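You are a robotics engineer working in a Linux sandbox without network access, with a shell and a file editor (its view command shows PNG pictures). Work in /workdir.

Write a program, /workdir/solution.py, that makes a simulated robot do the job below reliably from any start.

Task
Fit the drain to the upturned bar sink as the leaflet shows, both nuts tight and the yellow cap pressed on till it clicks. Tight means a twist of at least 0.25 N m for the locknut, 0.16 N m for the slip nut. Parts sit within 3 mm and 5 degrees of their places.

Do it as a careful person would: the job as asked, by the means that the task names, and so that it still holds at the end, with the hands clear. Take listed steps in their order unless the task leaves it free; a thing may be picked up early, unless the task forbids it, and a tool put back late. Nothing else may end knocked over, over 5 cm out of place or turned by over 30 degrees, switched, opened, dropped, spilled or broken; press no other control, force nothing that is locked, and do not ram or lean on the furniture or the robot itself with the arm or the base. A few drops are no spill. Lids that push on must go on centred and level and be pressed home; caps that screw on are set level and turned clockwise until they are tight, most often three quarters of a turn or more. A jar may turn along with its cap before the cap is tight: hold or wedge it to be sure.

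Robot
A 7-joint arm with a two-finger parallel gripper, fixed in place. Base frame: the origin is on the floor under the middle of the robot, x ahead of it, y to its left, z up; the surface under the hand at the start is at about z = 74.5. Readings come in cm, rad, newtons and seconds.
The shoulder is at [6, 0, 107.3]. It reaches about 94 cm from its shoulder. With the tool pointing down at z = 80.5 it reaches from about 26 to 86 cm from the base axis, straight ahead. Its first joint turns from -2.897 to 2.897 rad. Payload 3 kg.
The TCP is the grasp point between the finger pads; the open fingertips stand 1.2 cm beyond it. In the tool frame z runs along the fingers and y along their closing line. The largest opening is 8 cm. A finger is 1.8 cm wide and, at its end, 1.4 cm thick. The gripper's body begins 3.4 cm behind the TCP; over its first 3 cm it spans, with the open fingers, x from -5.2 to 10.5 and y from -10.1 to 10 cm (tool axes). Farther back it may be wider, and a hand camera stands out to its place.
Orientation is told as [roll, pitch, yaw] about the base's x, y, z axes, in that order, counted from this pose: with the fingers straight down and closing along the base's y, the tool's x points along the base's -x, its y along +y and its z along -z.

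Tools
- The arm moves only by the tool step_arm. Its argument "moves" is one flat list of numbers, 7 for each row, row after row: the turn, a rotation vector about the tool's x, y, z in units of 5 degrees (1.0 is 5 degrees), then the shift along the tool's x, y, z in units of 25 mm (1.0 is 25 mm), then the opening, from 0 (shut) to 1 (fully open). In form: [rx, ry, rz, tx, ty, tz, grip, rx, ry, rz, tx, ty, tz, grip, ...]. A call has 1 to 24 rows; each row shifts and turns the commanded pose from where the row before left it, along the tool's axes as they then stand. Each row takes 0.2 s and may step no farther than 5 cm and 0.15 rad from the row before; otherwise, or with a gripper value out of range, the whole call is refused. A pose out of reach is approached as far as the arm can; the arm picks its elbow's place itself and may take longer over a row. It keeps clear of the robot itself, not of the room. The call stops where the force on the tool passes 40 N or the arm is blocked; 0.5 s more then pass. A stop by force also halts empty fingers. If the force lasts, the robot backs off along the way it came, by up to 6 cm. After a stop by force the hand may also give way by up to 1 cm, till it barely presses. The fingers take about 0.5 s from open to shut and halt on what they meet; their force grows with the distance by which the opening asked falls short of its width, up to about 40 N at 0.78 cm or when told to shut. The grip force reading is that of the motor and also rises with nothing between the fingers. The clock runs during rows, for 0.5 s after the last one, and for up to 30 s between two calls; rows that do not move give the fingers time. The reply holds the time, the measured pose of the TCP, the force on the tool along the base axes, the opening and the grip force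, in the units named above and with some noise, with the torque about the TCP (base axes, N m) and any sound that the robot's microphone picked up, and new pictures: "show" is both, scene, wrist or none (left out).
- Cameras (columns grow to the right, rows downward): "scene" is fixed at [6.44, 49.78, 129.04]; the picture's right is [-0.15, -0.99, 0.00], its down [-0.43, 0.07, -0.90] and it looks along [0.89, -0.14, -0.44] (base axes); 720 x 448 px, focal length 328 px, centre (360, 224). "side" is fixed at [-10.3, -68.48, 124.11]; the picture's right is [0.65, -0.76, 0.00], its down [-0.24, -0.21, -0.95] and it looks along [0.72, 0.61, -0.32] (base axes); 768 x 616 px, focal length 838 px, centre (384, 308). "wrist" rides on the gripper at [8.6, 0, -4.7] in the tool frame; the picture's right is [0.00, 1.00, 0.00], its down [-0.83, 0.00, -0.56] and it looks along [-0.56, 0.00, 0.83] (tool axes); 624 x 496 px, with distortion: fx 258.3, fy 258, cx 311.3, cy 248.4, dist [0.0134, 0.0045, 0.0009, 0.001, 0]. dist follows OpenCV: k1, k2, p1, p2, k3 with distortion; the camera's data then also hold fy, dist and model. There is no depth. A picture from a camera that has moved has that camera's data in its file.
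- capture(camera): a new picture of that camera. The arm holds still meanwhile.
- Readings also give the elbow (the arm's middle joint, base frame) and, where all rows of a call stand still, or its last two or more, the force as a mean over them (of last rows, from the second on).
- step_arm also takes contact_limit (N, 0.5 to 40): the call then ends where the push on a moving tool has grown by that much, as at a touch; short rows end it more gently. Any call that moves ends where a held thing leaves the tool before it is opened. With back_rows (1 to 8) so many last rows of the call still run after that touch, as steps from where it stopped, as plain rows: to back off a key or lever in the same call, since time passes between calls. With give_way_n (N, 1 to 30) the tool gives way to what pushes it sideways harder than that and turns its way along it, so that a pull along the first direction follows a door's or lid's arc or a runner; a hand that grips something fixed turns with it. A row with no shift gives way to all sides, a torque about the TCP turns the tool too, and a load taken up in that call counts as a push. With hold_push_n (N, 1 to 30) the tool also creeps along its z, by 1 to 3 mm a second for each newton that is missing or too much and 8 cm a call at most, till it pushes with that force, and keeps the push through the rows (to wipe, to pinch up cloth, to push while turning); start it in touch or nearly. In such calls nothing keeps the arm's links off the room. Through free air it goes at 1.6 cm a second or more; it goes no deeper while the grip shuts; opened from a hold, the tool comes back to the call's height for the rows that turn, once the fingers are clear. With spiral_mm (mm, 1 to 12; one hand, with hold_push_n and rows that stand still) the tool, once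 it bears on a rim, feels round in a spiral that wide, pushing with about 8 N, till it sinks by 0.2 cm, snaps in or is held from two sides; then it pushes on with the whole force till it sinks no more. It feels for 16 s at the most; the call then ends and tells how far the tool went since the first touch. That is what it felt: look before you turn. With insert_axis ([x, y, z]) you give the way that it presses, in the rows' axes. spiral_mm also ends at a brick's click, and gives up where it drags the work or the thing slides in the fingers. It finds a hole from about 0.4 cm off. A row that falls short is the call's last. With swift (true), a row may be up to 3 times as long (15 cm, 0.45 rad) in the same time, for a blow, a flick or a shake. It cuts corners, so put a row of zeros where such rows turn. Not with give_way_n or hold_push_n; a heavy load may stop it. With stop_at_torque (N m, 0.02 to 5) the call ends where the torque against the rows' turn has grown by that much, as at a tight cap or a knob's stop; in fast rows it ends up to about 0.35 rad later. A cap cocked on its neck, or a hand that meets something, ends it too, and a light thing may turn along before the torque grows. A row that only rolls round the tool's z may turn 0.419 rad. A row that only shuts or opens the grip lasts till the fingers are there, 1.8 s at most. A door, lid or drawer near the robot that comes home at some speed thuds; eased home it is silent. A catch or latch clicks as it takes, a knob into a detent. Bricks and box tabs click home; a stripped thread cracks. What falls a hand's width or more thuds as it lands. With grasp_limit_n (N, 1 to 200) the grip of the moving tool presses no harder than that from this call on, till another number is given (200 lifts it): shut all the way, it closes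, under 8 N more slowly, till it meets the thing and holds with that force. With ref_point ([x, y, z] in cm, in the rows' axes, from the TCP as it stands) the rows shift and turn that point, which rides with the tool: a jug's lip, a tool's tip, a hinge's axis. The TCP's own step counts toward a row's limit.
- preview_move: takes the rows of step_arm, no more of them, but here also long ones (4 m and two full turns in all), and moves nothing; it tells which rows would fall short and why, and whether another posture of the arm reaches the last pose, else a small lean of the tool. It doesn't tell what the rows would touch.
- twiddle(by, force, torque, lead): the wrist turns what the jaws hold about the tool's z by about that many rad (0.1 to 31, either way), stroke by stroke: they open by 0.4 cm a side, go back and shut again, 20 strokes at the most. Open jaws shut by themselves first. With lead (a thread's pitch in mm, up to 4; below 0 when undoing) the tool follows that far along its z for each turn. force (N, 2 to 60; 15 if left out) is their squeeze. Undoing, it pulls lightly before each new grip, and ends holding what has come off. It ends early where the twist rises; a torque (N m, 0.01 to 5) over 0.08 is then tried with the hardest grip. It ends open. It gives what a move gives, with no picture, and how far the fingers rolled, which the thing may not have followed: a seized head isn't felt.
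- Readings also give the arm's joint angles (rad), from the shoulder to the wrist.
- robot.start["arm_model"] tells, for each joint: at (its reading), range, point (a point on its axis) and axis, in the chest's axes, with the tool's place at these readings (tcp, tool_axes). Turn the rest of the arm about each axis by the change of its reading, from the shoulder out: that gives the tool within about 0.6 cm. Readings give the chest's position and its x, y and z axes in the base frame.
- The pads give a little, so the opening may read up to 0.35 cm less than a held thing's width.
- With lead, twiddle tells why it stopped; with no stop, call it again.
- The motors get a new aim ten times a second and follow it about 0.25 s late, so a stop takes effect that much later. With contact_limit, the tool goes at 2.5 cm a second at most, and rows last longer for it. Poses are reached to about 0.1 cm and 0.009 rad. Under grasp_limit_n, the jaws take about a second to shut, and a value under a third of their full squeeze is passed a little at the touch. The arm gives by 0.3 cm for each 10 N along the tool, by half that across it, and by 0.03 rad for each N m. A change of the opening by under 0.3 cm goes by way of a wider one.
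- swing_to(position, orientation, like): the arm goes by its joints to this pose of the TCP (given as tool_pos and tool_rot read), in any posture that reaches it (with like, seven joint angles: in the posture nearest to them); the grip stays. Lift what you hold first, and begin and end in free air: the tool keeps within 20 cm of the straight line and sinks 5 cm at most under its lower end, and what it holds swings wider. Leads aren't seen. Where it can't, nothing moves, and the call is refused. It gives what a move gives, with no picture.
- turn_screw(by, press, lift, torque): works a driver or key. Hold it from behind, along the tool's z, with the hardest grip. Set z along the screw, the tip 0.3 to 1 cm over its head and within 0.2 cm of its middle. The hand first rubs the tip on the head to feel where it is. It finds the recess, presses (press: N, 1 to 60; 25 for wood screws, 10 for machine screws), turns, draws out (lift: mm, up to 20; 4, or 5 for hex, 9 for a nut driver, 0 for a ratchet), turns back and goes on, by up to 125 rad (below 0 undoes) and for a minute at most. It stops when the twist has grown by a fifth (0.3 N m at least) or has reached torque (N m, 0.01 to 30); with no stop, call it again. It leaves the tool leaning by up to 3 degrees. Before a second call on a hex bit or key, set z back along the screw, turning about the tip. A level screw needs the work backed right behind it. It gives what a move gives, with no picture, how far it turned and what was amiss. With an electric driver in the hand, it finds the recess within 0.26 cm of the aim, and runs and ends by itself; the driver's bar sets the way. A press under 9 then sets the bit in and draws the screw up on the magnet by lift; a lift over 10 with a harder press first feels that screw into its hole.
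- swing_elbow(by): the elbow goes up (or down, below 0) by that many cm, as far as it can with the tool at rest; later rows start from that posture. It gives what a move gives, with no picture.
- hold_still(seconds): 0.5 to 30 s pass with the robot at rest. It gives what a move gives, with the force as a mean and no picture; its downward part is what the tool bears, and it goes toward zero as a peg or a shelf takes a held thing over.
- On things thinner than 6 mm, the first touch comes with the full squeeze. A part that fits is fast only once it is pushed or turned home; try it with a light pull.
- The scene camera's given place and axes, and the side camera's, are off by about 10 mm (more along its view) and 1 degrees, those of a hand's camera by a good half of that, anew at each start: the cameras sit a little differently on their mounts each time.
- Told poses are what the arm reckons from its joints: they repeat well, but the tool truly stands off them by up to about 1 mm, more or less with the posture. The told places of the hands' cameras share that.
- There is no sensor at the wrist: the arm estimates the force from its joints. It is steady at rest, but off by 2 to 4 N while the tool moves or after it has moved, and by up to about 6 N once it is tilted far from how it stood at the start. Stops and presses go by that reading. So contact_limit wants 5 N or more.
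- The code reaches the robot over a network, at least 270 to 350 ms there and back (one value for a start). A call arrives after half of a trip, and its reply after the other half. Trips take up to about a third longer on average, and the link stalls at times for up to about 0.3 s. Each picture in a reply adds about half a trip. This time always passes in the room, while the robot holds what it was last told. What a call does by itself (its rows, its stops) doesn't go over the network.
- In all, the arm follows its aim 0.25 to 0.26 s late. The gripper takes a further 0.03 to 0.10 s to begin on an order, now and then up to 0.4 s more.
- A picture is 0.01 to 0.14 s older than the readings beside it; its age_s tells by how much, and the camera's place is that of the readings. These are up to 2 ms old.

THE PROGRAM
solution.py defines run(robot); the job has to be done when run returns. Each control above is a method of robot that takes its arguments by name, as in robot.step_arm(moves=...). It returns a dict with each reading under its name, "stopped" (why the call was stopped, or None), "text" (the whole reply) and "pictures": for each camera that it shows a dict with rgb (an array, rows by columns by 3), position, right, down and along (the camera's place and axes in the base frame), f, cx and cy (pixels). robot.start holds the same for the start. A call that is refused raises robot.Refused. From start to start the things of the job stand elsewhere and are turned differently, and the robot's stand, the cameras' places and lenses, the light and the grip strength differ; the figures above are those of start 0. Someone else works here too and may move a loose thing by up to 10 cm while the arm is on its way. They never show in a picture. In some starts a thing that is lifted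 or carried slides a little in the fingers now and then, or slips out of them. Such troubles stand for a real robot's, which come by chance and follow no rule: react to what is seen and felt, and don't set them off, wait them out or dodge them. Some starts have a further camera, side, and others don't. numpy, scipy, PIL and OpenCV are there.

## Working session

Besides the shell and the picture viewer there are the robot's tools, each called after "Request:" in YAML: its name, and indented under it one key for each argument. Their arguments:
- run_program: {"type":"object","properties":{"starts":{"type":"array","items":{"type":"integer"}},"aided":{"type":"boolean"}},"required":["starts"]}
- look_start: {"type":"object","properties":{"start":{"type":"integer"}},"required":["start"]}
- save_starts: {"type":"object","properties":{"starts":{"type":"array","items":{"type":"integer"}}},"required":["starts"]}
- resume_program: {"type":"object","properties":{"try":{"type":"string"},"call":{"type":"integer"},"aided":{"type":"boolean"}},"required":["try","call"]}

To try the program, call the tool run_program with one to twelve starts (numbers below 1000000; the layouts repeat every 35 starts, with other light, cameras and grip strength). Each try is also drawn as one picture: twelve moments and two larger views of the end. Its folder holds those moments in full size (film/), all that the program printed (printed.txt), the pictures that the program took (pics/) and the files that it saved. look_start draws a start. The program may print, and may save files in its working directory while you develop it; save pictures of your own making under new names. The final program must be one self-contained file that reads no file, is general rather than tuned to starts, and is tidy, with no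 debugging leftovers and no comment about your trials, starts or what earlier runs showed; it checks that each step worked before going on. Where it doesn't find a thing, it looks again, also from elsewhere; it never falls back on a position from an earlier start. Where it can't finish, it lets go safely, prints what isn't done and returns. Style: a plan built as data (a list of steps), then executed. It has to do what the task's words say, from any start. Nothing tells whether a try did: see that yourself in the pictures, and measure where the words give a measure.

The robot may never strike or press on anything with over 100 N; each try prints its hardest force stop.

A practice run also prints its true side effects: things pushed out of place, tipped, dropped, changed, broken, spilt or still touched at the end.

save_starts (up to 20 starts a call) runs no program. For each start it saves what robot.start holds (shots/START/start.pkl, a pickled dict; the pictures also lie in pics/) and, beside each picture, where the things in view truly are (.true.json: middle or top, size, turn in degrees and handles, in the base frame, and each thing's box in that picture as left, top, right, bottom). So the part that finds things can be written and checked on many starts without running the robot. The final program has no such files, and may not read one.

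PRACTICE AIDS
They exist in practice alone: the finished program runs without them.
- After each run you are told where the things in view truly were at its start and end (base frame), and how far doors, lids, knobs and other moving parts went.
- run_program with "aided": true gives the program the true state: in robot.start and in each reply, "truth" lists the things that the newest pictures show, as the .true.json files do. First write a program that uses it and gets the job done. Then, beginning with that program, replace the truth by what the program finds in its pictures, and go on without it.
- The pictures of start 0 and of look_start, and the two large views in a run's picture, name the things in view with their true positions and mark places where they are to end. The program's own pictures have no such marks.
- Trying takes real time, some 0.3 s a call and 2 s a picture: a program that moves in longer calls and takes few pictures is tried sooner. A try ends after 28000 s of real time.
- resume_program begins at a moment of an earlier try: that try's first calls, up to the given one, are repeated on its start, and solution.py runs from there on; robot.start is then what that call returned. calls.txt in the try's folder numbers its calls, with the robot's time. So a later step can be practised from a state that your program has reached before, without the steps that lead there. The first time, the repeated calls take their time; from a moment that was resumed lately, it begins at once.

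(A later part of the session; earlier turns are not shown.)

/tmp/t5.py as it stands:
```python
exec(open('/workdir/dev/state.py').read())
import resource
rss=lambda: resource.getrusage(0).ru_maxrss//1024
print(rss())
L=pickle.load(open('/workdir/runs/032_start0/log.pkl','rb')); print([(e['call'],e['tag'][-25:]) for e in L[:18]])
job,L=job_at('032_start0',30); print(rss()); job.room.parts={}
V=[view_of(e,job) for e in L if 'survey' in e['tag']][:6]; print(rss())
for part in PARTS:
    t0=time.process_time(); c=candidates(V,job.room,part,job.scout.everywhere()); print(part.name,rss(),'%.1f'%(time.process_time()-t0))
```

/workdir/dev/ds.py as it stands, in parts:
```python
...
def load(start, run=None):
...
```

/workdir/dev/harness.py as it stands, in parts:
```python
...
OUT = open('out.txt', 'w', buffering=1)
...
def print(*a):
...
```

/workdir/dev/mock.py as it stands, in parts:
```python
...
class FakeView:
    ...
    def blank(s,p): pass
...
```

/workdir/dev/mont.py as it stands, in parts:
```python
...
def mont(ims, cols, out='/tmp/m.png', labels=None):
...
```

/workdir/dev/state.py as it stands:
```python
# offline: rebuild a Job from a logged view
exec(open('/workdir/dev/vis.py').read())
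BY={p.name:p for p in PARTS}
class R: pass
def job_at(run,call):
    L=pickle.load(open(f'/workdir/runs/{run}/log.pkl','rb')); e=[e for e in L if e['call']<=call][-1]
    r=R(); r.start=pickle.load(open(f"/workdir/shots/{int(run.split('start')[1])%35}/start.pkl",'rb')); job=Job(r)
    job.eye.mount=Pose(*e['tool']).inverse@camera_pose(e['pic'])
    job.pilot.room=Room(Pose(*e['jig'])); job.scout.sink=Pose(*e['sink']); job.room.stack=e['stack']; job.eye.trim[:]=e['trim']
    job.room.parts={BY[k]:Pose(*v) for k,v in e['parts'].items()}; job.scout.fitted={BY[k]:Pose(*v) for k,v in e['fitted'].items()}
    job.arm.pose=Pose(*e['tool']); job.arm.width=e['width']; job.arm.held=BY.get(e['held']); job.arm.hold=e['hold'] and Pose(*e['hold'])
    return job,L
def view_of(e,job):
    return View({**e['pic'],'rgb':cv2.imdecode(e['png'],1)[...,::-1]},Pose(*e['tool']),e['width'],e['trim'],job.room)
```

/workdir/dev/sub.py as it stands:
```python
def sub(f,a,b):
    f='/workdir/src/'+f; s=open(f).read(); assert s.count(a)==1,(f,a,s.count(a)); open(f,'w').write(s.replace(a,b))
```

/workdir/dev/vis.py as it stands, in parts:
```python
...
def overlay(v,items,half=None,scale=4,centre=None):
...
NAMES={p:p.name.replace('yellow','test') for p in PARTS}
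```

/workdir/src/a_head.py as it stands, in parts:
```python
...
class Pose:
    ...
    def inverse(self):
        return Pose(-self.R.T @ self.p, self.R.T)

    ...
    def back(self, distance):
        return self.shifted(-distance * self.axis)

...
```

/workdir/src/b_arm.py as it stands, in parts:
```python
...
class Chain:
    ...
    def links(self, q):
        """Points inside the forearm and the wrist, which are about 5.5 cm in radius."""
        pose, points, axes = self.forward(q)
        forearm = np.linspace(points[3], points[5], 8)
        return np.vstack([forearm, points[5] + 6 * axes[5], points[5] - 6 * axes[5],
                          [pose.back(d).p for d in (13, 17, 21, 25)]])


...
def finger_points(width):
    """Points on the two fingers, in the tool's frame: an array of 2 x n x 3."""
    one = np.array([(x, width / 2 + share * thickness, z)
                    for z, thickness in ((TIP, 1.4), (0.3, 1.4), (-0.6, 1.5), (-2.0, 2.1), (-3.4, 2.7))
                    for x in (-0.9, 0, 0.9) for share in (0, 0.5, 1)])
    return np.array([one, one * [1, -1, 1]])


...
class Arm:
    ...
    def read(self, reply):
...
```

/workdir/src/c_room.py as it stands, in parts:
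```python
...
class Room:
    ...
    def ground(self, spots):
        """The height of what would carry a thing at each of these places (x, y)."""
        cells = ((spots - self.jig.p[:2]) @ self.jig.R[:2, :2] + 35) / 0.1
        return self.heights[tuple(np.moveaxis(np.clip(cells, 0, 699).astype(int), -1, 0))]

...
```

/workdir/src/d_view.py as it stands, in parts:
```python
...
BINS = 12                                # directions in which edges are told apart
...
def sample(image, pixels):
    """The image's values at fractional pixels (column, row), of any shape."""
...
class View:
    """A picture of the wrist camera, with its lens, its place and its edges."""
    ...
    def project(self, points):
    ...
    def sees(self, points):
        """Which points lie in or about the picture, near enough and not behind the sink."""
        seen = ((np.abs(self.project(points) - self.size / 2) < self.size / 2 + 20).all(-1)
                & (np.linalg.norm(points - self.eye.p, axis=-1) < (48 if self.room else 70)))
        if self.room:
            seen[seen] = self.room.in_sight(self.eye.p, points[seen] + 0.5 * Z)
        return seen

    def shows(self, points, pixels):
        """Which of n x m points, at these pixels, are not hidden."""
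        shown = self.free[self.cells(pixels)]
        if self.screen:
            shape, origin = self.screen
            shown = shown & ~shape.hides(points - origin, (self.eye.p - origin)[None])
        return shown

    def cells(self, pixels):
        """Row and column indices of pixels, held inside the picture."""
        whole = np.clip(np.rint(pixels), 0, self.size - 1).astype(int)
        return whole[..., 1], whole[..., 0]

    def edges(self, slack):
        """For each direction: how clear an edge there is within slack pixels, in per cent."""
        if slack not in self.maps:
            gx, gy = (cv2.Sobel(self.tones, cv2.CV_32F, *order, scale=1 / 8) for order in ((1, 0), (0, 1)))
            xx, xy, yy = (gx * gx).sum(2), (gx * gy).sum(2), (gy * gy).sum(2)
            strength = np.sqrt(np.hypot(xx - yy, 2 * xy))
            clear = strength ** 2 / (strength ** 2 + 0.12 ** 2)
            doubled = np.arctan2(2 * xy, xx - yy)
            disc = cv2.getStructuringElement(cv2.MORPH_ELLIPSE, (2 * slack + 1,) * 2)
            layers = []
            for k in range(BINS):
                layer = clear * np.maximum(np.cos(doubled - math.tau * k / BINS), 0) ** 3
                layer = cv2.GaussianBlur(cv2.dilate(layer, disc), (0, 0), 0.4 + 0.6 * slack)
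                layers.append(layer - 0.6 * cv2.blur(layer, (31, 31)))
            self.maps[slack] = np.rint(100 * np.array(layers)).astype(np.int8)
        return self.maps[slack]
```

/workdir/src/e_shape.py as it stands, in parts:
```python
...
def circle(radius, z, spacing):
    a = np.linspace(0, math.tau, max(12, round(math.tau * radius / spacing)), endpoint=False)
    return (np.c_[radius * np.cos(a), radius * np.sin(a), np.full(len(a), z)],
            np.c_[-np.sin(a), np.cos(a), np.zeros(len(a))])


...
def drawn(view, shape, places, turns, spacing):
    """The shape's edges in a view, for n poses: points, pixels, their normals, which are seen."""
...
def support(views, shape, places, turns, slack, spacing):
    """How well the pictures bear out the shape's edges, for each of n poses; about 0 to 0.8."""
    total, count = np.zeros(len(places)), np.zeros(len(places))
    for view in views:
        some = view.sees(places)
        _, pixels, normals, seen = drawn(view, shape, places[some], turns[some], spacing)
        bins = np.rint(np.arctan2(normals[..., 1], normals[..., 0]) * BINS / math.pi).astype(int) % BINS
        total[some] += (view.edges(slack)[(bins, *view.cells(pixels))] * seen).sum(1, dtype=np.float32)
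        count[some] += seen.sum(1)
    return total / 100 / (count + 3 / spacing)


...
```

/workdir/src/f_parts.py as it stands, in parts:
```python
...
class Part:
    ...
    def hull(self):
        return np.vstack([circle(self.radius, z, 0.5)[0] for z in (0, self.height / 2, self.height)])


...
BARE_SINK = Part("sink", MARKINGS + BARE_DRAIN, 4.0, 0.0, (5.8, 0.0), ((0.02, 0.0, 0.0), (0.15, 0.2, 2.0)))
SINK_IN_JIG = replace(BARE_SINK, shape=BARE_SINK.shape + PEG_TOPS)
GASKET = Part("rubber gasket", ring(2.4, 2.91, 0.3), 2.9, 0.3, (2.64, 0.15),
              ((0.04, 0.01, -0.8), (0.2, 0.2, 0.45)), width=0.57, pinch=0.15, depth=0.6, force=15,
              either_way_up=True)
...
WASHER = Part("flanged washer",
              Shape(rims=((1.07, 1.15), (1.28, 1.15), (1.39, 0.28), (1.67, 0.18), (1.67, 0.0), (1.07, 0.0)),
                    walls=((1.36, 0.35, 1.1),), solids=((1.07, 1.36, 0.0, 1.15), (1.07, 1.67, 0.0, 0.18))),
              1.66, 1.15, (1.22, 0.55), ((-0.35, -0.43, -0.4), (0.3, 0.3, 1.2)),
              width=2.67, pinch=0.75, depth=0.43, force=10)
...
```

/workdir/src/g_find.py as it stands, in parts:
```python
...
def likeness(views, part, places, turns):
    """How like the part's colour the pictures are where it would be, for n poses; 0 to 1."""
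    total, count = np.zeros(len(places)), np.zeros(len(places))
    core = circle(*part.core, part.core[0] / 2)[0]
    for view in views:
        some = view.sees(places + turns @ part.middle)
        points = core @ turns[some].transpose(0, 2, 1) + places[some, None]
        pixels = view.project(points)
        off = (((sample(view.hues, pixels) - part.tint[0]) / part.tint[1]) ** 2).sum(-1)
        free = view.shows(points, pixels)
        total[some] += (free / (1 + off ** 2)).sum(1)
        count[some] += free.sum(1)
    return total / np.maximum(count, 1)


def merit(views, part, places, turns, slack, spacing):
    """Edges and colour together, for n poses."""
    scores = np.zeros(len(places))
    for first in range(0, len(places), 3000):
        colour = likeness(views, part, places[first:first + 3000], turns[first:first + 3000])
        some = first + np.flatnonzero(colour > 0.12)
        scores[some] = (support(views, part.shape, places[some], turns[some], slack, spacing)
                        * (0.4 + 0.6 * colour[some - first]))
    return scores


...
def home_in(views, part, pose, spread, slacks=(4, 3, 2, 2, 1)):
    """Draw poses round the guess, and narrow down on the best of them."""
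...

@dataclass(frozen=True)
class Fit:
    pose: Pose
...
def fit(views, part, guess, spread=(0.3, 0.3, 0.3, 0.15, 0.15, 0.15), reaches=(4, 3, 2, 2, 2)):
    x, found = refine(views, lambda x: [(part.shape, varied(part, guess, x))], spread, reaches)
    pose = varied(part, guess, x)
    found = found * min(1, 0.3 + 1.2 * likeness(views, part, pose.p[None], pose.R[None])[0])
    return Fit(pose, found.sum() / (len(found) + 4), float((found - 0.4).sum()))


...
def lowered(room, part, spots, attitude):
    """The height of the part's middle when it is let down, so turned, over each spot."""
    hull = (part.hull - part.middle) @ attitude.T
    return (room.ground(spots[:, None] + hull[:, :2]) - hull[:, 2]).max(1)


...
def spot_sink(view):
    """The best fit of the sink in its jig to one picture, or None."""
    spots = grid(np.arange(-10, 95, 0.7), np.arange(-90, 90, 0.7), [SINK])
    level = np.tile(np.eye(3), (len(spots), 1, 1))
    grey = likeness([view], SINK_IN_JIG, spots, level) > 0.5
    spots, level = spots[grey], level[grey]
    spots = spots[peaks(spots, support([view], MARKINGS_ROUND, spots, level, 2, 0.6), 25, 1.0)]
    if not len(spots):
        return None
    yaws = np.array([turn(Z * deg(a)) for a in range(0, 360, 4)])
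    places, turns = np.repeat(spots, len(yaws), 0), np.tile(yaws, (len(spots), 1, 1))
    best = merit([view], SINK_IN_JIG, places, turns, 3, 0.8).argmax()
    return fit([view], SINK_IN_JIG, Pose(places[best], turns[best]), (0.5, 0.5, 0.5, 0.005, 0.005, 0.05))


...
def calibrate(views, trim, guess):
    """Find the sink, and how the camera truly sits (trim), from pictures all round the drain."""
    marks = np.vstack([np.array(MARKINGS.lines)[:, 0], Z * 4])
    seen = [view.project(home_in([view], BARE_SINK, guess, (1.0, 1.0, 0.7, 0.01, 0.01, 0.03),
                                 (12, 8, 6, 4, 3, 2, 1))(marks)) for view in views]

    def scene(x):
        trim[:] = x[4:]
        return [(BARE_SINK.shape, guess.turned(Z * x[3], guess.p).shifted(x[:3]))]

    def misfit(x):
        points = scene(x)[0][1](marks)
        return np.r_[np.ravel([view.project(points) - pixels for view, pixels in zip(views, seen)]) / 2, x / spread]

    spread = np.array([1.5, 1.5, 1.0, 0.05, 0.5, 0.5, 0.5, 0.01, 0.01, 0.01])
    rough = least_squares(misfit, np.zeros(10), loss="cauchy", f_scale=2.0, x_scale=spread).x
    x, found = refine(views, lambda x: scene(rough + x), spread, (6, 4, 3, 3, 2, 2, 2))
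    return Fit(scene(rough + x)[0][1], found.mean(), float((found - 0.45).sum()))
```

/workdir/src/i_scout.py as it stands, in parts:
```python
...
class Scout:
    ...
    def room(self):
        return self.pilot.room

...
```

```bash
cd /workdir && cat > /tmp/t7.py <<'EOF'
exec(open('/workdir/dev/state.py').read())
ims=[];labs=[]
for run,calls,part in (('9',(200,202,227,256),WASHER),('3',(258,260),WASHER),('12',(207,209),WASHER)):
    job,L=job_at('032_start'+run,calls[0])
    for e in L:
        if e['call'] in calls:
            v=view_of(e,job); t=[t for t in e['truth'] if t['name']==NAMES[part]][0]; P=Pose(np.array(t['centre'])-part.middle)
            ims.append(overlay(v,[(part.shape,P)],half=60,scale=4,centre=P(part.middle))); labs.append(f"{run}/{e['call']}")
            px=v.project(P(circle(*part.core,part.core[0]/2)[0])); print(run,e['call'],sample(v.hues,px).mean(0).round(2),sample(v.rgb,px).mean(0).round(),likeness([v],part,P.p[None],P.R[None]),(v.tool.inverse@P).p.round(2))
mont(ims,4,labels=labs)
EOF
python3 /tmp/t7.py
```

```text
9 200 [-0.26 -0.32 -0.69] [ 54.  72. 102.] [0.85721814] [-0.02  0.08  1.44]
9 202 [-0.2  -0.31 -0.54] [54. 67. 92.] [0.75195417] [-0.04  0.05  1.51]
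9 227 [-0.28 -0.35 -0.61] [ 54.  76. 114.] [0.78624652] [ 0.01 -0.01  1.35]
9 256 [-0.51 -0.41 -0.14] [ 76. 131. 197.] [0.7497038] [-0.1   0.12  1.33]
3 258 [-0.3  -0.37 -0.57] [ 56.  79. 118.] [0.92392075] [-0.15  0.03  1.45]
3 260 [-0.35 -0.41 -0.54] [ 59.  88. 138.] [0.9303275] [-0.19 -0.05  1.45]
12 207 [-0.53 -0.46 -0.29] [ 75. 133. 210.] [0.57746234] [0.11 0.03 1.52]
12 209 [-0.41 -0.47 -0.56] [ 54.  89. 144.] [0.75836072] [0.13 0.08 1.53]
```

View /tmp/m.png

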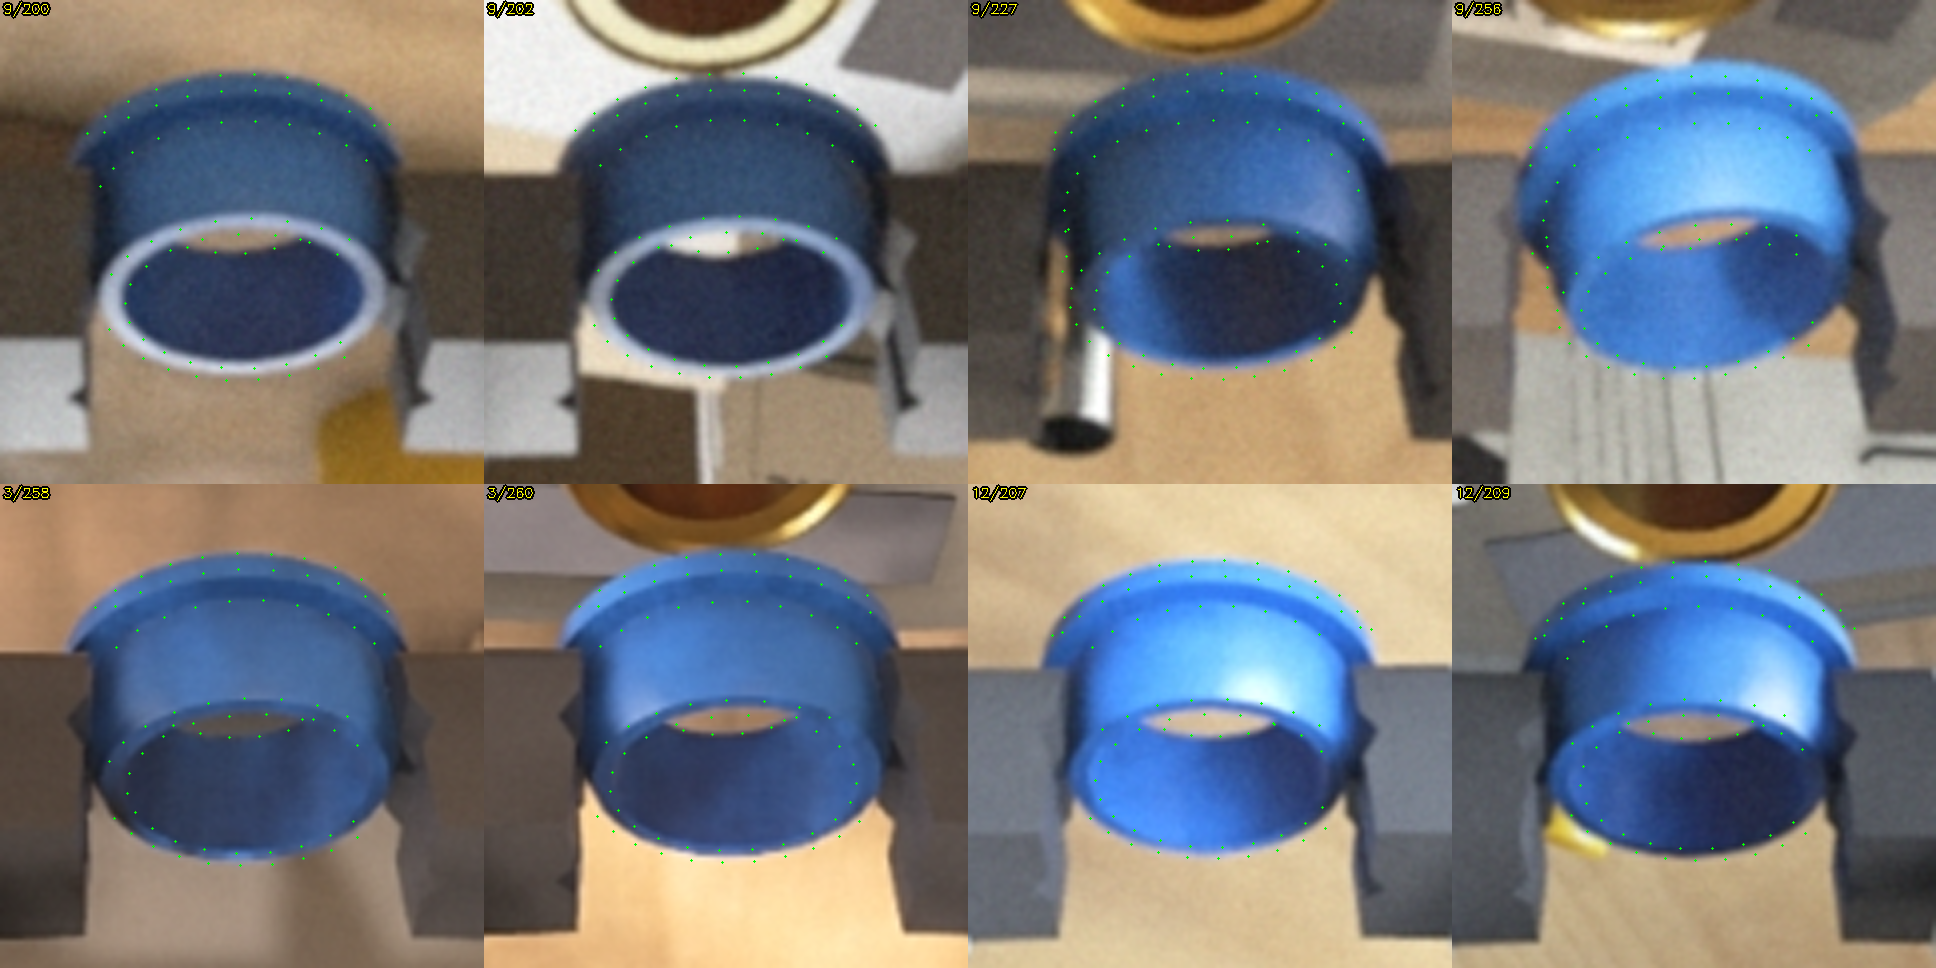

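```bash
cd /workdir && cat > dev/sec <<'EOF'
#!/bin/bash
# dev/sec run from to [all]
awk -v a="$2" -v b="$3" '$0~a{f=1} f{print} f&&$0~b{exit}' /workdir/runs/$1/out.txt | grep -v "sink q" | sed 's/step_ //; s/stopped in row/row/; s/the commanded pose is now the measured one//' | { if [ -z "$4" ]; then grep -vE '^\[[0-9]+\]   \..* w [0-9.]+$' | sed 's/Tz [-0-9.]* //'; else cat; fi; } | cut -c1-${W:-150}
EOF
chmod +x dev/sec; echo == 12; dev/sec 032_start12 "Done: stand" "Done: put the slip"; echo == 16; dev/sec 032_start16 "Done: stand" "Done: tighten the slip"; echo == 3; dev/sec 032_start3 "Done: have the cap" "Done: have the gasket"
```

```text
== 12
[280] ## Done: stand the tailpiece on
[284] inspect slip nut q 0.85 [49.33, -14.45, 75.39] tilt 0.0 ERR [-0.07, -0.05, -0.01] truetilt 0
[284] take slip nut [49.33, -14.45, 76.09] slant 0 shallow False open 7.0 tooltilt 0
[292] recheck q 0.84 [49.28, -14.43, 76.09]
[297] hold q 0.88 [0.01, -0.01, 1.64] [-0.0, -0.0, -1.0] [49.14, -14.43, 79.35] tilt 0.3 ERR [-0.16, -0.03, -0.05] truetilt 0
[299] hold q 0.88 [-0.07, -0.02, 1.67] [0.01, -0.0, -1.0] [67.0, -7.16, 102.68] tilt 0.5 ERR [-0.1, -0.06, -0.12] truetilt 0
[299] aim q 0.79 [67.11, -7.03, 98.53]
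[305]   . [67.1, -7.01, 98.66] F [-0.6, 0.3, 1.8] w 4.79 TOUCH
[306]   . [67.09, -7.06, 98.41] F [-0.6, 0.9, 2.6] w 4.79 TOUCH
[307]   . [67.12, -7.05, 98.4] F [-0.4, 0.6, 2.7] w 4.79 TOUCH
[309] hold q 0.90 [0.38, -0.02, 1.45] [-0.34, -0.0, -0.94] [66.9, -7.03, 102.7] tilt 20.3 ERR [-0.1, -0.13, 0.0] truetilt 21
[309] aim q 0.72 [67.13, -7.04, 98.54]
[311] hold q 0.85 [0.39, -0.02, 1.45] [-0.34, -0.0, -0.94] [67.08, -7.09, 102.59] tilt 0.3 ERR [-0.22, -0.09, -0.11] truetilt 1
[311] aim q 0.79 [67.14, -7.05, 98.54]
[315]   . [67.07, -7.04, 98.41] F [-0.7, 0.5, 2.0] w 4.78 TOUCH
[316]   . [67.05, -7.05, 98.31] F [-0.1, 0.6, 2.6] w 4.78 TOUCH
[317]   . [67.06, -7.07, 98.21] F [-1.2, 0.6, 3.6] w 4.76 TOUCH
[319] hold q 0.66 [0.81, -0.09, 1.04] [-0.61, 0.0, -0.79] [66.84, -7.21, 102.86] tilt 17.8 ERR [-0.36, -0.21, -0.04] truetilt 19
[319] aim q 0.80 [67.14, -7.03, 98.52]
[321] ## Setback (put the slip nut on): the slip nut does not go on
[324] hold q 0.71 [0.81, -0.08, 1.03] [-0.61, 0.0, -0.79] [67.17, -26.85, 80.98] tilt 11.7 ERR [-0.23, -0.25, -0.12] truetilt 13
[326] let go slip nut foot [67.14, -27.05, 76.1]
[335] inspect slip nut q 0.74 [67.34, -26.73, 76.56] tilt 0.0 ERR [-0.06, -0.03, -0.04] truetilt 0
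[335] take slip nut [67.34, -26.73, 77.26] slant 0 shallow False open 7.0 tooltilt 0
[344] recheck q 0.77 [67.34, -26.79, 77.25]
[349] hold q 0.79 [0.09, -0.01, 1.64] [0.0, -0.0, -1.0] [67.32, -26.84, 80.57] tilt 0.2 ERR [-0.08, -0.14, -0.03] truetilt 0
[351] hold q 0.70 [0.06, -0.03, 1.66] [0.01, 0.01, -1.0] [66.87, -7.02, 102.61] tilt 0.5 ERR [-0.03, -0.12, -0.09] truetilt 0
[351] aim q 0.68 [67.04, -7.01, 98.57]
[353] let go slip nut foot [67.08, -7.08, 94.11]
[361] inspect slip nut q 0.69 [66.96, -7.06, 90.45] tilt 0.6 ERR [-0.04, -0.06, -0.15] truetilt 0
[361] ## Done: put the slip nut on
== 16
[268] ## Done: stand the tailpiece on
[272] inspect slip nut q 0.91 [32.71, 44.15, 75.37] tilt 0.0 ERR [-0.09, 0.05, -0.03] truetilt 0
[272] take slip nut [32.71, 44.15, 76.07] slant 0 shallow False open 7.0 tooltilt 0
[276] recheck q 0.86 [32.7, 44.13, 76.06]
[281] hold q 0.74 [0.14, -0.01, 1.68] [-0.01, 0.0, -1.0] [32.64, 44.04, 79.34] tilt 0.2 ERR [-0.16, -0.06, -0.06] truetilt 0
[283] hold q 0.86 [0.13, -0.01, 1.68] [-0.0, 0.0, -1.0] [38.13, 63.69, 102.61] tilt 0.3 ERR [-0.07, -0.01, -0.09] truetilt 0
[283] aim q 0.86 [38.12, 63.69, 98.56]
[289]   . [38.11, 63.83, 98.83] F [0.1, -0.1, 2.7] w 4.72 TOUCH
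[290]   . [38.16, 63.86, 98.74] F [0.1, 1.0, 2.7] w 4.75 TOUCH
[291]   . [38.18, 63.85, 98.69] F [-0.6, 0.6, 2.2] w 4.75 TOUCH
[293] hold q 0.87 [0.2, -0.02, 1.61] [-0.07, 0.01, -1.0] [38.07, 63.68, 102.67] tilt 4.2 ERR [-0.13, -0.02, -0.03] truetilt 4
[293] aim q 0.86 [38.08, 63.71, 98.56]
[299] hold q 0.90 [0.23, -0.03, 1.6] [-0.07, 0.02, -1.0] [37.98, 63.72, 102.64] tilt 0.6 ERR [-0.12, -0.08, -0.06] truetilt 1
[299] aim q 0.88 [38.09, 63.68, 98.56]
[305]   . [38.11, 63.76, 98.74] F [0.3, -0.3, 3.5] w 4.75 TOUCH
[306]   . [38.15, 63.76, 98.68] F [-0.4, -0.4, 1.9] w 4.75 TOUCH
[307] let go slip nut foot [38.01, 63.63, 94.18]
[315] inspect slip nut q 0.86 [38.09, 63.63, 90.42] tilt 1.0 ERR [-0.11, 0.03, -0.18] truetilt 0
[315] ## Done: put the slip nut on
[330]   joints [0.3, 0.8, 0.84, 1.82, 2.44, 0.34, -0.05]
[331]   joints [0.3, 0.79, 0.83, 1.83, 2.44, 0.35, -0.06]
[334]   joints [0.26, 0.83, 0.89, 1.81, 2.45, 0.31, -0.1]
[335]   joints [0.26, 0.84, 0.89, 1.8, 2.44, 0.3, -0.09]
[338]   joints [0.22, 0.87, 0.94, 1.8, 2.48, 0.29, -0.18]
[339]   joints [0.22, 0.87, 0.94, 1.8, 2.48, 0.29, -0.18]
[342]   joints [0.18, 0.94, 1.0, 1.78, 2.53, 0.25, -0.29]
[343]   joints [0.18, 0.93, 0.99, 1.78, 2.53, 0.25, -0.29]
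[346]   joints [0.24, 0.85, 0.91, 1.81, 2.46, 0.31, -0.14]
[347]   joints [0.24, 0.84, 0.91, 1.82, 2.46, 0.31, -0.13]
[350]   joints [0.22, 0.88, 0.94, 1.8, 2.48, 0.28, -0.18]
[351]   joints [0.22, 0.88, 0.94, 1.8, 2.48, 0.28, -0.18]
[354]   joints [0.17, 0.95, 1.01, 1.78, 2.53, 0.25, -0.31]
[355]   joints [0.17, 0.94, 1.0, 1.78, 2.53, 0.25, -0.31]
[358]   joints [0.24, 0.85, 0.91, 1.81, 2.47, 0.3, -0.14]
[359]   joints [0.24, 0.85, 0.91, 1.81, 2.47, 0.3, -0.14]
[362]   joints [0.21, 0.89, 0.95, 1.79, 2.49, 0.28, -0.21]
[363]   joints [0.21, 0.88, 0.95, 1.8, 2.49, 0.28, -0.21]
[366]   joints [0.18, 0.93, 1.0, 1.79, 2.52, 0.26, -0.29]
[367]   joints [0.17, 0.93, 1.0, 1.79, 2.52, 0.26, -0.28]
[370]   joints [0.25, 0.84, 0.9, 1.81, 2.46, 0.3, -0.13]
[371]   joints [0.26, 0.84, 0.9, 1.81, 2.46, 0.3, -0.13]
[374]   joints [0.22, 0.88, 0.94, 1.8, 2.47, 0.28, -0.18]
[375]   joints [0.22, 0.87, 0.94, 1.8, 2.47, 0.27, -0.18]
[378]   joints [0.16, 0.96, 1.02, 1.78, 2.52, 0.23, -0.31]
[379]   joints [0.16, 0.96, 1.02, 1.77, 2.52, 0.23, -0.31]
[382]   joints [0.23, 0.86, 0.93, 1.81, 2.47, 0.3, -0.17]
[383]   joints [0.23, 0.86, 0.93, 1.81, 2.47, 0.3, -0.16]
[386]   joints [0.21, 0.94, 0.86, 1.74, 0.96, 0.7, 0.94]
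[386]   . [38.36, 63.29, 90.31] F [1.9, -2.2, -0.6] w 4.75 row 6: the torque grew by the amount asked; 
[387]   joints [0.21, 0.94, 0.86, 1.74, 0.95, 0.7, 0.94]
[390]   joints [0.12, 0.96, 1.03, 1.85, 1.27, 0.35, 0.72]
[391]   joints [0.12, 0.97, 1.03, 1.85, 1.27, 0.34, 0.71]
[394]   joints [0.2, 0.91, 0.97, 1.79, 2.49, 0.26, -0.23]
[395]   joints [0.2, 0.9, 0.97, 1.79, 2.49, 0.26, -0.22]
[398]   joints [0.03, 1.15, 1.23, 1.86, 1.31, 0.09, 0.57]
[398]   . [38.34, 63.12, 90.36] F [1.1, -2.0, -3.6] w 4.75 row 9: the torque grew by the amount asked; 
[399]   joints [0.03, 1.15, 1.23, 1.86, 1.31, 0.09, 0.57]
[402]   joints [0.07, 1.04, 1.1, 1.86, 1.13, 0.28, 0.78]
[403]   joints [0.07, 1.05, 1.12, 1.87, 1.15, 0.27, 0.77]
[406]   . [38.49, 63.4, 90.35] F [1.8, -3.4, 0.0] w 4.75 row 3: the torque grew by the amount asked; 
[410]   joints [0.16, 0.97, 0.94, 1.77, 0.92, 0.61, 0.96]
[410]   . [38.22, 63.36, 90.34] F [1.9, -1.5, -0.8] w 4.78 row 7: the torque grew by the amount asked; 
[411]   joints [0.16, 0.97, 0.93, 1.76, 0.91, 0.63, 0.96]
[414]   joints [0.08, 1.03, 1.09, 1.86, 1.16, 0.3, 0.77]
[415]   joints [0.08, 1.03, 1.1, 1.86, 1.18, 0.28, 0.76]
[418]   joints [0.03, 1.16, 1.24, 1.85, 1.36, 0.07, 0.53]
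[418]   . [38.31, 63.15, 90.34] F [0.9, -0.2, 0.6] w 4.75 row 9: the torque grew by the amount asked; 
[419]   joints [0.03, 1.16, 1.24, 1.85, 1.36, 0.07, 0.52]
[422]   . [38.47, 63.35, 90.41] F [-0.7, -7.5, 4.1] w 4.75 row 3: the torque grew by the amount asked; 
[426]   joints [0.09, 1.02, 1.08, 1.85, 1.18, 0.31, 0.76]
[427]   joints [0.08, 1.02, 1.09, 1.86, 1.19, 0.3, 0.75]
[428]   joints [-0.11, 0.9, 1.13, 2.02, 1.19, 0.39, 0.76]
[429]   joints [-0.11, 0.9, 1.13, 2.02, 1.19, 0.39, 0.77]
[432]   joints [0.39, 0.4, 0.84, 1.82, -0.71, 1.15, -0.21]
[433]   joints [0.61, 0.51, 0.83, 2.07, -1.62, 1.03, -0.96]
[434] inspect slip nut q 0.83 [38.16, 63.55, 89.8] tilt 1.0 ERR [-0.14, 0.05, -0.1] truetilt 0
[434] ## Setback (tighten the slip nut): the slip nut is not down and tight
[435]   joints [0.61, 0.51, 0.83, 2.07, -1.62, 1.03, -0.97]
[436]   joints [0.61, 0.51, 0.83, 2.07, -1.62, 1.03, -0.96]
[444]   . [38.57, 63.27, 90.37] F [-0.5, -7.3, 0.6] w 4.75 row 2: the torque grew by the amount asked; 
[448]   joints [0.17, 0.97, 0.91, 1.74, 0.88, 0.68, 0.97]
[448]   . [38.5, 63.12, 90.42] F [0.5, -1.5, -0.5] w 4.72 row 5: the torque grew by the amount asked; 
[449]   joints [0.17, 0.97, 0.91, 1.74, 0.88, 0.68, 0.98]
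[452]   joints [0.18, 0.96, 0.91, 1.75, 0.9, 0.66, 0.96]
[452]   . [38.38, 63.3, 90.41] F [-1.5, -5.1, 0.2] w 4.75 row 5: the torque grew by the amount asked; 
[453]   joints [0.18, 0.96, 0.9, 1.74, 0.9, 0.67, 0.97]
[456]   joints [0.17, 0.96, 0.92, 1.77, 0.96, 0.61, 0.93]
[457]   joints [0.17, 0.96, 0.92, 1.77, 0.96, 0.61, 0.93]
[458]   joints [0.02, 0.85, 0.94, 1.87, 0.96, 0.7, 0.93]
[459]   joints [0.02, 0.85, 0.93, 1.87, 0.96, 0.7, 0.93]
[464] inspect slip nut q 0.84 [38.14, 63.5, 89.8] tilt 0.9 ERR [-0.16, -0.0, -0.1] truetilt 0
[464] ## Done: tighten the slip nut
== 3
[48] ## Done: have the cap within reach
[54] inspect rubber gasket q 0.82 [33.57, 57.61, 76.6] tilt 0.4 ERR [-0.03, 0.01, 0.0] truetilt 0
[54] take rubber gasket [33.57, 60.19, 77.83] slant 0 shallow True open 1.4 tooltilt 0
[62] recheck q 0.84 [33.62, 60.21, 77.83]
[68] let go rubber gasket foot [29.71, 58.02, 76.36]
[76] inspect rubber gasket q 0.85 [29.85, 57.93, 76.35] tilt 11.5 ERR [-0.05, 0.03, -0.05] truetilt 11
[76] take rubber gasket [29.68, 55.37, 77.06] slant 0 shallow False open 1.4 tooltilt 11
[84] recheck q 0.79 [29.7, 55.36, 77.07]
[89] hold q 0.87 [-0.15, -2.65, 0.86] [0.0, 0.01, -1.0] [29.91, 57.95, 80.27] tilt 11.5 ERR [0.01, 0.05, -0.13] truetilt 11
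[91] hold q 0.89 [-0.15, -2.65, 0.88] [0.0, 0.01, -1.0] [52.45, 49.44, 93.19] tilt 0.4 ERR [-0.05, 0.04, -0.11] truetilt 1
[91] aim q 0.89 [52.34, 49.52, 90.12]
[94]   . [52.49, 46.88, 91.34] F [-0.1, -1.0, 2.9] w 0.56 TOUCH
[94] let go rubber gasket foot [52.33, 49.52, 90.43]
[102] inspect rubber gasket q 0.81 [52.45, 49.5, 87.69] tilt 22.8 ERR [-0.05, 0.0, -0.11] truetilt 23
[102] ## Done: put the rubber gasket on
[111]   . [52.26, 49.57, 88.19] F [0.0, 0.6, 2.9] w 5.08 TOUCH
[119] inspect rubber gasket q 0.80 [52.54, 49.49, 87.75] tilt 24.2 ERR [0.04, -0.01, -0.05] truetilt 24
[135] inspect rubber gasket q 0.80 [52.48, 49.5, 87.68] tilt 22.4 ERR [-0.02, 0.0, -0.02] truetilt 22
[152] inspect rubber gasket q 0.78 [52.38, 49.43, 86.6] tilt 0.2 ERR [-0.02, 0.03, -0.0] truetilt 0
[152] ## Done: have the gasket lie flat
```

```bash
cd /workdir
cd dev && python3 - <<'EOF'
from sub import sub
# memory
sub('g_find.py','''    for first in range(0, len(places), 3000):
        colour = likeness(views, part, places[first:first + 3000], turns[first:first + 3000])
        some = first + np.flatnonzero(colour > 0.12)
        scores[some] = (support(views, part.shape, places[some], turns[some], slack, spacing)
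                        * (0.4 + 0.6 * colour[some - first]))
    return scores
''','''    colour = np.concatenate([likeness(views, part, places[some], turns[some]) for some in batches(len(places), 4000)])
    likely = np.flatnonzero(colour > 0.12)
    scores[likely] = support(views, part.shape, places[likely], turns[likely], slack, spacing)
    return scores * (0.4 + 0.6 * colour)
''')
sub('a_head.py','''@dataclass(frozen=True)
class Pose:''','''def batches(count, size):
    return np.array_split(np.arange(count), count // size + 1)


@dataclass(frozen=True)
class Pose:''')
sub('e_shape.py','''        some = view.sees(places)
        _, pixels, normals, seen = drawn(view, shape, places[some], turns[some], spacing)
        bins = np.rint(np.arctan2(normals[..., 1], normals[..., 0]) * BINS / math.pi).astype(int) % BINS
        total[some] += (view.edges(slack)[(bins, *view.cells(pixels))] * seen).sum(1, dtype=np.float32)
        count[some] += seen.sum(1)
''','''        for some in batches(len(places), 500):
            some = some[view.sees(places[some])]
            if len(some):
                _, pixels, normals, seen = drawn(view, shape, places[some], turns[some], spacing)
                bins = np.rint(np.arctan2(normals[..., 1], normals[..., 0]) * BINS / math.pi).astype(int) % BINS
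                total[some] += (view.edges(slack)[(bins, *view.cells(pixels))] * seen).sum(1, dtype=np.float32)
                count[some] += seen.sum(1)
''')
sub('g_find.py','''    return (room.ground(spots[:, None] + hull[:, :2]) - hull[:, 2]).max(1)
''','''    return np.concatenate([(room.ground(spots[some, None] + hull[:, :2]) - hull[:, 2]).max(1)
                           for some in batches(len(spots), 1000)])
''')
sub('d_view.py','''            layers = []
            for k in range(BINS):
                layer = clear * np.maximum(np.cos(doubled - math.tau * k / BINS), 0) ** 3
                layer = cv2.GaussianBlur(cv2.dilate(layer, disc), (0, 0), 0.4 + 0.6 * slack)
                layers.append(layer - 0.6 * cv2.blur(layer, (31, 31)))
            self.maps[slack] = np.rint(100 * np.array(layers)).astype(np.int8)
''','''            layers = np.zeros((BINS, *clear.shape), np.int8)
            for k in range(BINS):
                layer = clear * np.maximum(np.cos(doubled - math.tau * k / BINS), 0) ** 3
                layer = cv2.GaussianBlur(cv2.dilate(layer, disc), (0, 0), 0.4 + 0.6 * slack)
                layers[k] = np.rint(100 * (layer - 0.6 * cv2.blur(layer, (31, 31))))
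            self.maps = dict([*self.maps.items(), (slack, layers)][-4:])
''')
sub('g_find.py','''    seen = [view.project(home_in([view], BARE_SINK, guess, (1.0, 1.0, 0.7, 0.01, 0.01, 0.03),
                                 (12, 8, 6, 4, 3, 2, 1))(marks)) for view in views]
''','''    seen = []
    for view in views:
        alone = home_in([view], BARE_SINK, guess, (1.0, 1.0, 0.7, 0.01, 0.01, 0.03), (12, 8, 6, 4, 3, 2, 1))
        seen.append(view.project(alone(marks)))
        view.maps.clear()
''')
sub('g_find.py','''    grey = likeness([view], SINK_IN_JIG, spots, level) > 0.5
    spots, level = spots[grey], level[grey]
''','''    grey = likeness([view], SINK_IN_JIG, spots, level) > 0.5
    spots, level = spots[grey], level[grey]
''')
sub('g_find.py','''    for view in views:
        some = view.sees(places + turns @ part.middle)
        points = core @ turns[some].transpose(0, 2, 1) + places[some, None]
        pixels = view.project(points)
        off = (((sample(view.hues, pixels) - part.tint[0]) / part.tint[1]) ** 2).sum(-1)
        free = view.shows(points, pixels)
        total[some] += (free / (1 + off ** 2)).sum(1)
        count[some] += free.sum(1)
''','''    for view in views:
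        for some in batches(len(places), 4000):
            some = some[view.sees(places[some] + turns[some] @ part.middle)]
            points = core @ turns[some].transpose(0, 2, 1) + places[some, None]
            pixels = view.project(points)
            off = (((sample(view.hues, pixels) - part.tint[0]) / part.tint[1]) ** 2).sum(-1)
            free = view.shows(points, pixels)
            total[some] += (free / (1 + off ** 2)).sum(1)
            count[some] += free.sum(1)
''')
sub('g_find.py','''    scores = np.zeros(len(places))
    colour = np.concatenate([likeness(views, part, places[some], turns[some]) for some in batches(len(places), 4000)])
''','''    scores, colour = np.zeros(len(places)), likeness(views, part, places, turns)
''')
# links
sub('b_arm.py','''        forearm = np.linspace(points[3], points[5], 8)
        return np.vstack([forearm, points[5] + 6 * axes[5], points[5] - 6 * axes[5],
                          [pose.back(d).p for d in (13, 17, 21, 25)]])
''','''        fork = [points[5] + out * axes[5] - back * axes[4] for out, back in ((-3, 0), (5, 0), (9, 0), (7, 6), (5, 12))]
        return np.vstack([np.linspace(points[3], points[5], 8), fork, [pose.back(d).p for d in (13, 17, 21, 25)]])
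''')
EOF
cd ..; sed -i "s/^job,L=job_at('032_start0',30); print(rss())/job,L=job_at('032_start0',30); L=L[:16]; print(rss())/; s/^L=pickle.load.*//" /tmp/t5.py; python3 /tmp/t5.py; grep -c "joints" runs/032*/out.txt
```

```text
92
199
199
friction ring 240 4.7
flanged washer 285 6.4
yellow cap 286 5.7
rubber gasket 286 3.9
slip nut 288 8.3
locknut 294 18.5
tailpiece 294 2.8
runs/032_start0/out.txt:4
runs/032_start1/out.txt:0
runs/032_start12/out.txt:13
runs/032_start13/out.txt:0
runs/032_start16/out.txt:61
runs/032_start20/out.txt:0
runs/032_start3/out.txt:0
runs/032_start31/out.txt:9
runs/032_start4/out.txt:61
runs/032_start5/out.txt:1
runs/032_start6/out.txt:0
runs/032_start9/out.txt:34
```

```bash
cd /workdir && cat > dev/evhold.py <<'EOF'
# in-hand measurement against the truth, on logged views
exec(open('/workdir/dev/state.py').read())
def cases(pattern='03[0-9]_start*'):
    for f in sorted(glob.glob(f'/workdir/runs/{pattern}/log.pkl')):
        run=f.split('/')[-2]; L=pickle.load(open(f,'rb')); first=None; n=0
        for e in L:
            if not e['held']: first=None; continue
            if first is None: first=Pose(*e['hold']); n=0
            part=BY[e['held']]; t=[t for t in e['truth'] if t['name']==NAMES[part]]
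            n+=1
            if t and n<=2: yield run,e,part,first,t[0],n
def held_view(e):
    v=View({**e['pic'],'rgb':cv2.imdecode(e['png'],1)[...,::-1]},Pose(*e['tool']),e['width'],e['trim'],None)
    return v
def faces_only(v,width):
    v.free=np.pad(np.ones(v.size[::-1]-8,bool),4)
    for finger in finger_points(width): v.blank(v.tool(finger[finger[:,0]>0.5]))
    return v
if __name__=='__main__':
    E={}
    for run,e,part,first,t,n in cases():
        v=held_view(e); true=v.tool.inverse(t['centre']); row=[first(part.middle)-true]; q=[]
        spread=(0.3, 0.15, 0.2, 0.1, 0.1, 0.01) if part is GASKET else (0.2, 0.04, 0.12, 0.01, 0.03, 0.01)
        for k in range(2):
            if k: faces_only(v,e['width'])
            f=fit([v],part,v.tool@first,spread,(8,5,3,2,2)); row.append(v.tool.inverse(f.pose(part.middle))-true); q.append(f.quality)
        E.setdefault(part.name,[]).append(np.r_[np.ravel(row),q,e['width']])
        if len(sys.argv)>1 and sys.argv[1] in part.name: print(run,e['call'],n,np.round(row,2).tolist(),np.round(q,2),e['width'])
    np.set_printoptions(precision=2,suppress=True,linewidth=200)
    for k,A in E.items(): A=np.array(A); print(k,len(A),'\n  median',np.median(A,0),'\n  std   ',A.std(0), 'w',A[:,-1].min(),A[:,-1].max())
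EOF
python3 dev/evhold.py washer
```

```text
030_start2 228 1 [[0.1, -0.03, -0.02], [0.05, -0.02, 0.07], [0.03, -0.02, 0.08]] [0.71 0.73] 2.69
030_start2 230 2 [[0.09, -0.03, -0.04], [0.03, -0.02, 0.07], [0.02, -0.02, 0.08]] [0.59 0.62] 2.69
030_start4 287 1 [[0.06, -0.01, -0.08], [-0.0, -0.03, -0.03], [-0.0, -0.03, -0.03]] [0.72 0.73] 2.67
030_start4 289 2 [[0.02, 0.03, -0.47], [0.11, 0.02, -0.42], [0.11, 0.02, -0.46]] [0.23 0.25] 2.64
030_start5 200 1 [[0.07, -0.05, 0.17], [-0.01, -0.03, 0.15], [-0.01, -0.03, 0.15]] [0.67 0.67] 3.17
030_start5 202 2 [[0.06, -0.05, 0.12], [-0.02, -0.03, 0.1], [-0.01, -0.03, 0.1]] [0.65 0.66] 3.17
032_start0 190 1 [[0.13, 0.08, 0.12], [0.07, 0.03, 0.18], [0.07, 0.03, 0.18]] [0.79 0.81] 2.67
032_start0 192 2 [[0.09, -0.0, 0.14], [0.05, -0.04, 0.19], [0.03, -0.04, 0.19]] [0.77 0.75] 2.67
032_start1 249 1 [[-0.03, -0.09, -0.0], [-0.18, -0.07, 0.09], [-0.18, -0.07, 0.08]] [0.6  0.61] 3.19
032_start1 251 2 [[-0.02, -0.11, 0.02], [-0.12, -0.1, 0.08], [-0.13, -0.09, 0.07]] [0.58 0.61] 3.19
032_start12 183 1 [[-0.09, -0.01, -0.01], [-0.09, -0.02, 0.0], [-0.08, -0.02, -0.0]] [0.49 0.51] 3.18
032_start12 185 2 [[-0.07, -0.01, 0.13], [-0.09, -0.02, 0.15], [-0.08, -0.02, 0.15]] [0.65 0.65] 3.18
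032_start12 207 1 [[-0.08, -0.04, -0.02], [-0.04, -0.04, 0.03], [-0.1, -0.04, 0.08]] [0.46 0.55] 2.65
032_start12 209 2 [[-0.11, -0.08, -0.03], [-0.04, -0.08, 0.01], [-0.09, -0.08, 0.05]] [0.54 0.54] 2.65
032_start12 234 1 [[-0.04, -0.09, -0.01], [-0.04, -0.08, 0.04], [-0.06, -0.09, 0.08]] [0.54 0.61] 2.67
032_start12 236 2 [[0.01, -0.02, 0.03], [0.01, -0.02, 0.09], [-0.02, -0.03, 0.12]] [0.55 0.58] 2.67
032_start16 223 1 [[-0.15, 0.01, 0.01], [-0.01, 0.0, 0.01], [-0.01, 0.0, 0.01]] [0.46 0.48] 2.73
032_start16 225 2 [[-0.09, 0.05, -0.06], [-0.06, 0.03, 0.06], [-0.08, 0.03, 0.07]] [0.71 0.71] 2.73
032_start3 258 1 [[0.08, -0.03, -0.04], [-0.05, -0.04, 0.05], [-0.07, -0.04, 0.07]] [0.66 0.68] 2.73
032_start3 260 2 [[0.12, 0.06, -0.04], [-0.0, 0.05, 0.06], [-0.04, 0.04, 0.09]] [0.52 0.6 ] 2.73
032_start3 287 1 [[0.16, 0.05, -0.04], [0.03, 0.04, -0.01], [-0.02, 0.03, 0.05]] [0.5  0.63] 2.66
032_start3 289 2 [[0.15, 0.01, -0.02], [0.03, -0.0, 0.01], [-0.01, -0.0, 0.07]] [0.47 0.6 ] 2.66
032_start31 204 1 [[-0.05, 0.05, -0.19], [0.05, 0.04, -0.04], [0.03, 0.05, -0.02]] [0.75 0.79] 2.72
032_start31 206 2 [[-0.04, 0.03, -0.11], [0.06, 0.03, 0.04], [0.04, 0.03, 0.06]] [0.76 0.76] 2.72
032_start31 227 1 [[-0.12, -0.01, 0.01], [-0.07, -0.01, 0.14], [-0.07, -0.01, 0.15]] [0.61 0.64] 2.74
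032_start31 229 2 [[-0.21, 0.02, -0.07], [-0.11, 0.02, 0.04], [-0.12, 0.02, 0.05]] [0.55 0.59] 2.74
032_start4 258 1 [[0.05, 0.01, 0.07], [-0.04, -0.01, 0.05], [-0.04, -0.01, 0.05]] [0.6  0.61] 3.19
032_start4 285 1 [[-0.04, -0.03, -0.04], [-0.06, -0.06, 0.01], [-0.07, -0.06, 0.02]] [0.68 0.7 ] 2.7
032_start4 287 2 [[-0.03, 0.05, -0.05], [-0.05, 0.02, 0.01], [-0.07, 0.02, 0.02]] [0.73 0.75] 2.7
032_start5 203 1 [[0.02, -0.01, 0.01], [-0.01, 0.0, 0.1], [-0.05, 0.01, 0.13]] [0.66 0.66] 2.67
032_start5 205 2 [[0.08, -0.01, -0.05], [0.06, 0.01, 0.03], [0.04, 0.01, 0.05]] [0.65 0.69] 2.67
032_start9 200 1 [[0.0, -0.07, 0.08], [-0.1, -0.04, 0.1], [-0.1, -0.03, 0.1]] [0.78 0.79] 2.72
032_start9 202 2 [[0.02, -0.05, 0.01], [-0.11, -0.01, 0.05], [-0.09, -0.01, 0.04]] [0.64 0.67] 2.72
032_start9 225 1 [[-0.07, 0.02, 0.12], [-0.11, 0.04, 0.15], [-0.09, 0.04, 0.15]] [0.48 0.48] 3.19
032_start9 227 2 [[-0.07, 0.02, 0.12], [-0.11, 0.03, 0.14], [-0.08, 0.03, 0.13]] [0.45 0.49] 3.19
032_start9 254 1 [[0.14, -0.21, 0.1], [0.11, -0.19, 0.03], [0.12, -0.18, 0.03]] [0.32 0.33] 3.04
032_start9 256 2 [[0.11, -0.15, 0.13], [0.17, -0.16, 0.04], [0.18, -0.14, 0.03]] [0.31 0.25] 3.04
032_start9 304 1 [[-0.08, -0.08, -0.09], [0.06, -0.08, -0.1], [0.1, -0.07, -0.12]] [0.43 0.47] 2.72
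032_start9 306 2 [[-0.02, -0.07, -0.04], [0.11, -0.07, -0.05], [0.15, -0.05, -0.06]] [0.42 0.39] 2.72
rubber gasket 26 
  median [ 0.03  0.02  0.08 -0.02  0.03  0.08 -0.01  0.04  0.08  0.84  0.85  0.57] 
  std    [0.09 0.06 0.07 0.05 0.06 0.07 0.05 0.06 0.07 0.07 0.07 0.01] w 0.53 0.58
friction ring 30 
  median [-0.02 -0.02  0.05 -0.03 -0.01  0.04 -0.04 -0.01  0.05  0.88  0.88  5.76] 
  std    [0.14 0.05 0.05 0.14 0.04 0.05 0.14 0.04 0.05 0.1  0.09 0.03] w 5.7 5.81
locknut 27 
  median [0.05 0.01 0.06 0.02 0.01 0.05 0.03 0.01 0.06 0.86 0.85 5.66] 
  std    [0.1  0.07 0.06 0.06 0.06 0.05 0.06 0.06 0.05 0.07 0.05 0.01] w 5.64 5.67
slip nut 27 
  median [0.08 0.03 0.02 0.12 0.01 0.02 0.1  0.01 0.03 0.78 0.81 4.79] 
  std    [0.06 0.06 0.04 0.04 0.05 0.04 0.05 0.05 0.04 0.09 0.07 0.03] w 4.72 4.81
flanged washer 39 
  median [ 0.   -0.01 -0.01 -0.01 -0.02  0.05 -0.04 -0.02  0.07  0.6   0.62  2.72] 
  std    [0.09 0.06 0.11 0.08 0.05 0.1  0.08 0.05 0.1  0.14 0.13 0.21] w 2.64 3.19
tailpiece 28 
  median [ 0.02  0.03  0.02 -0.    0.03  0.03 -0.    0.03  0.02  0.71  0.71  3.15] 
  std    [0.09 0.06 0.05 0.08 0.06 0.05 0.08 0.06 0.05 0.07 0.06 0.02] w 3.1 3.16
yellow cap 23 
  median [-0.02  0.01  0.03  0.01  0.01  0.03 -0.    0.01  0.04  0.88  0.81  3.76] 
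  std    [0.1  0.07 0.07 0.06 0.06 0.06 0.06 0.06 0.06 0.1  0.1  0.02] w 3.74 3.81
```

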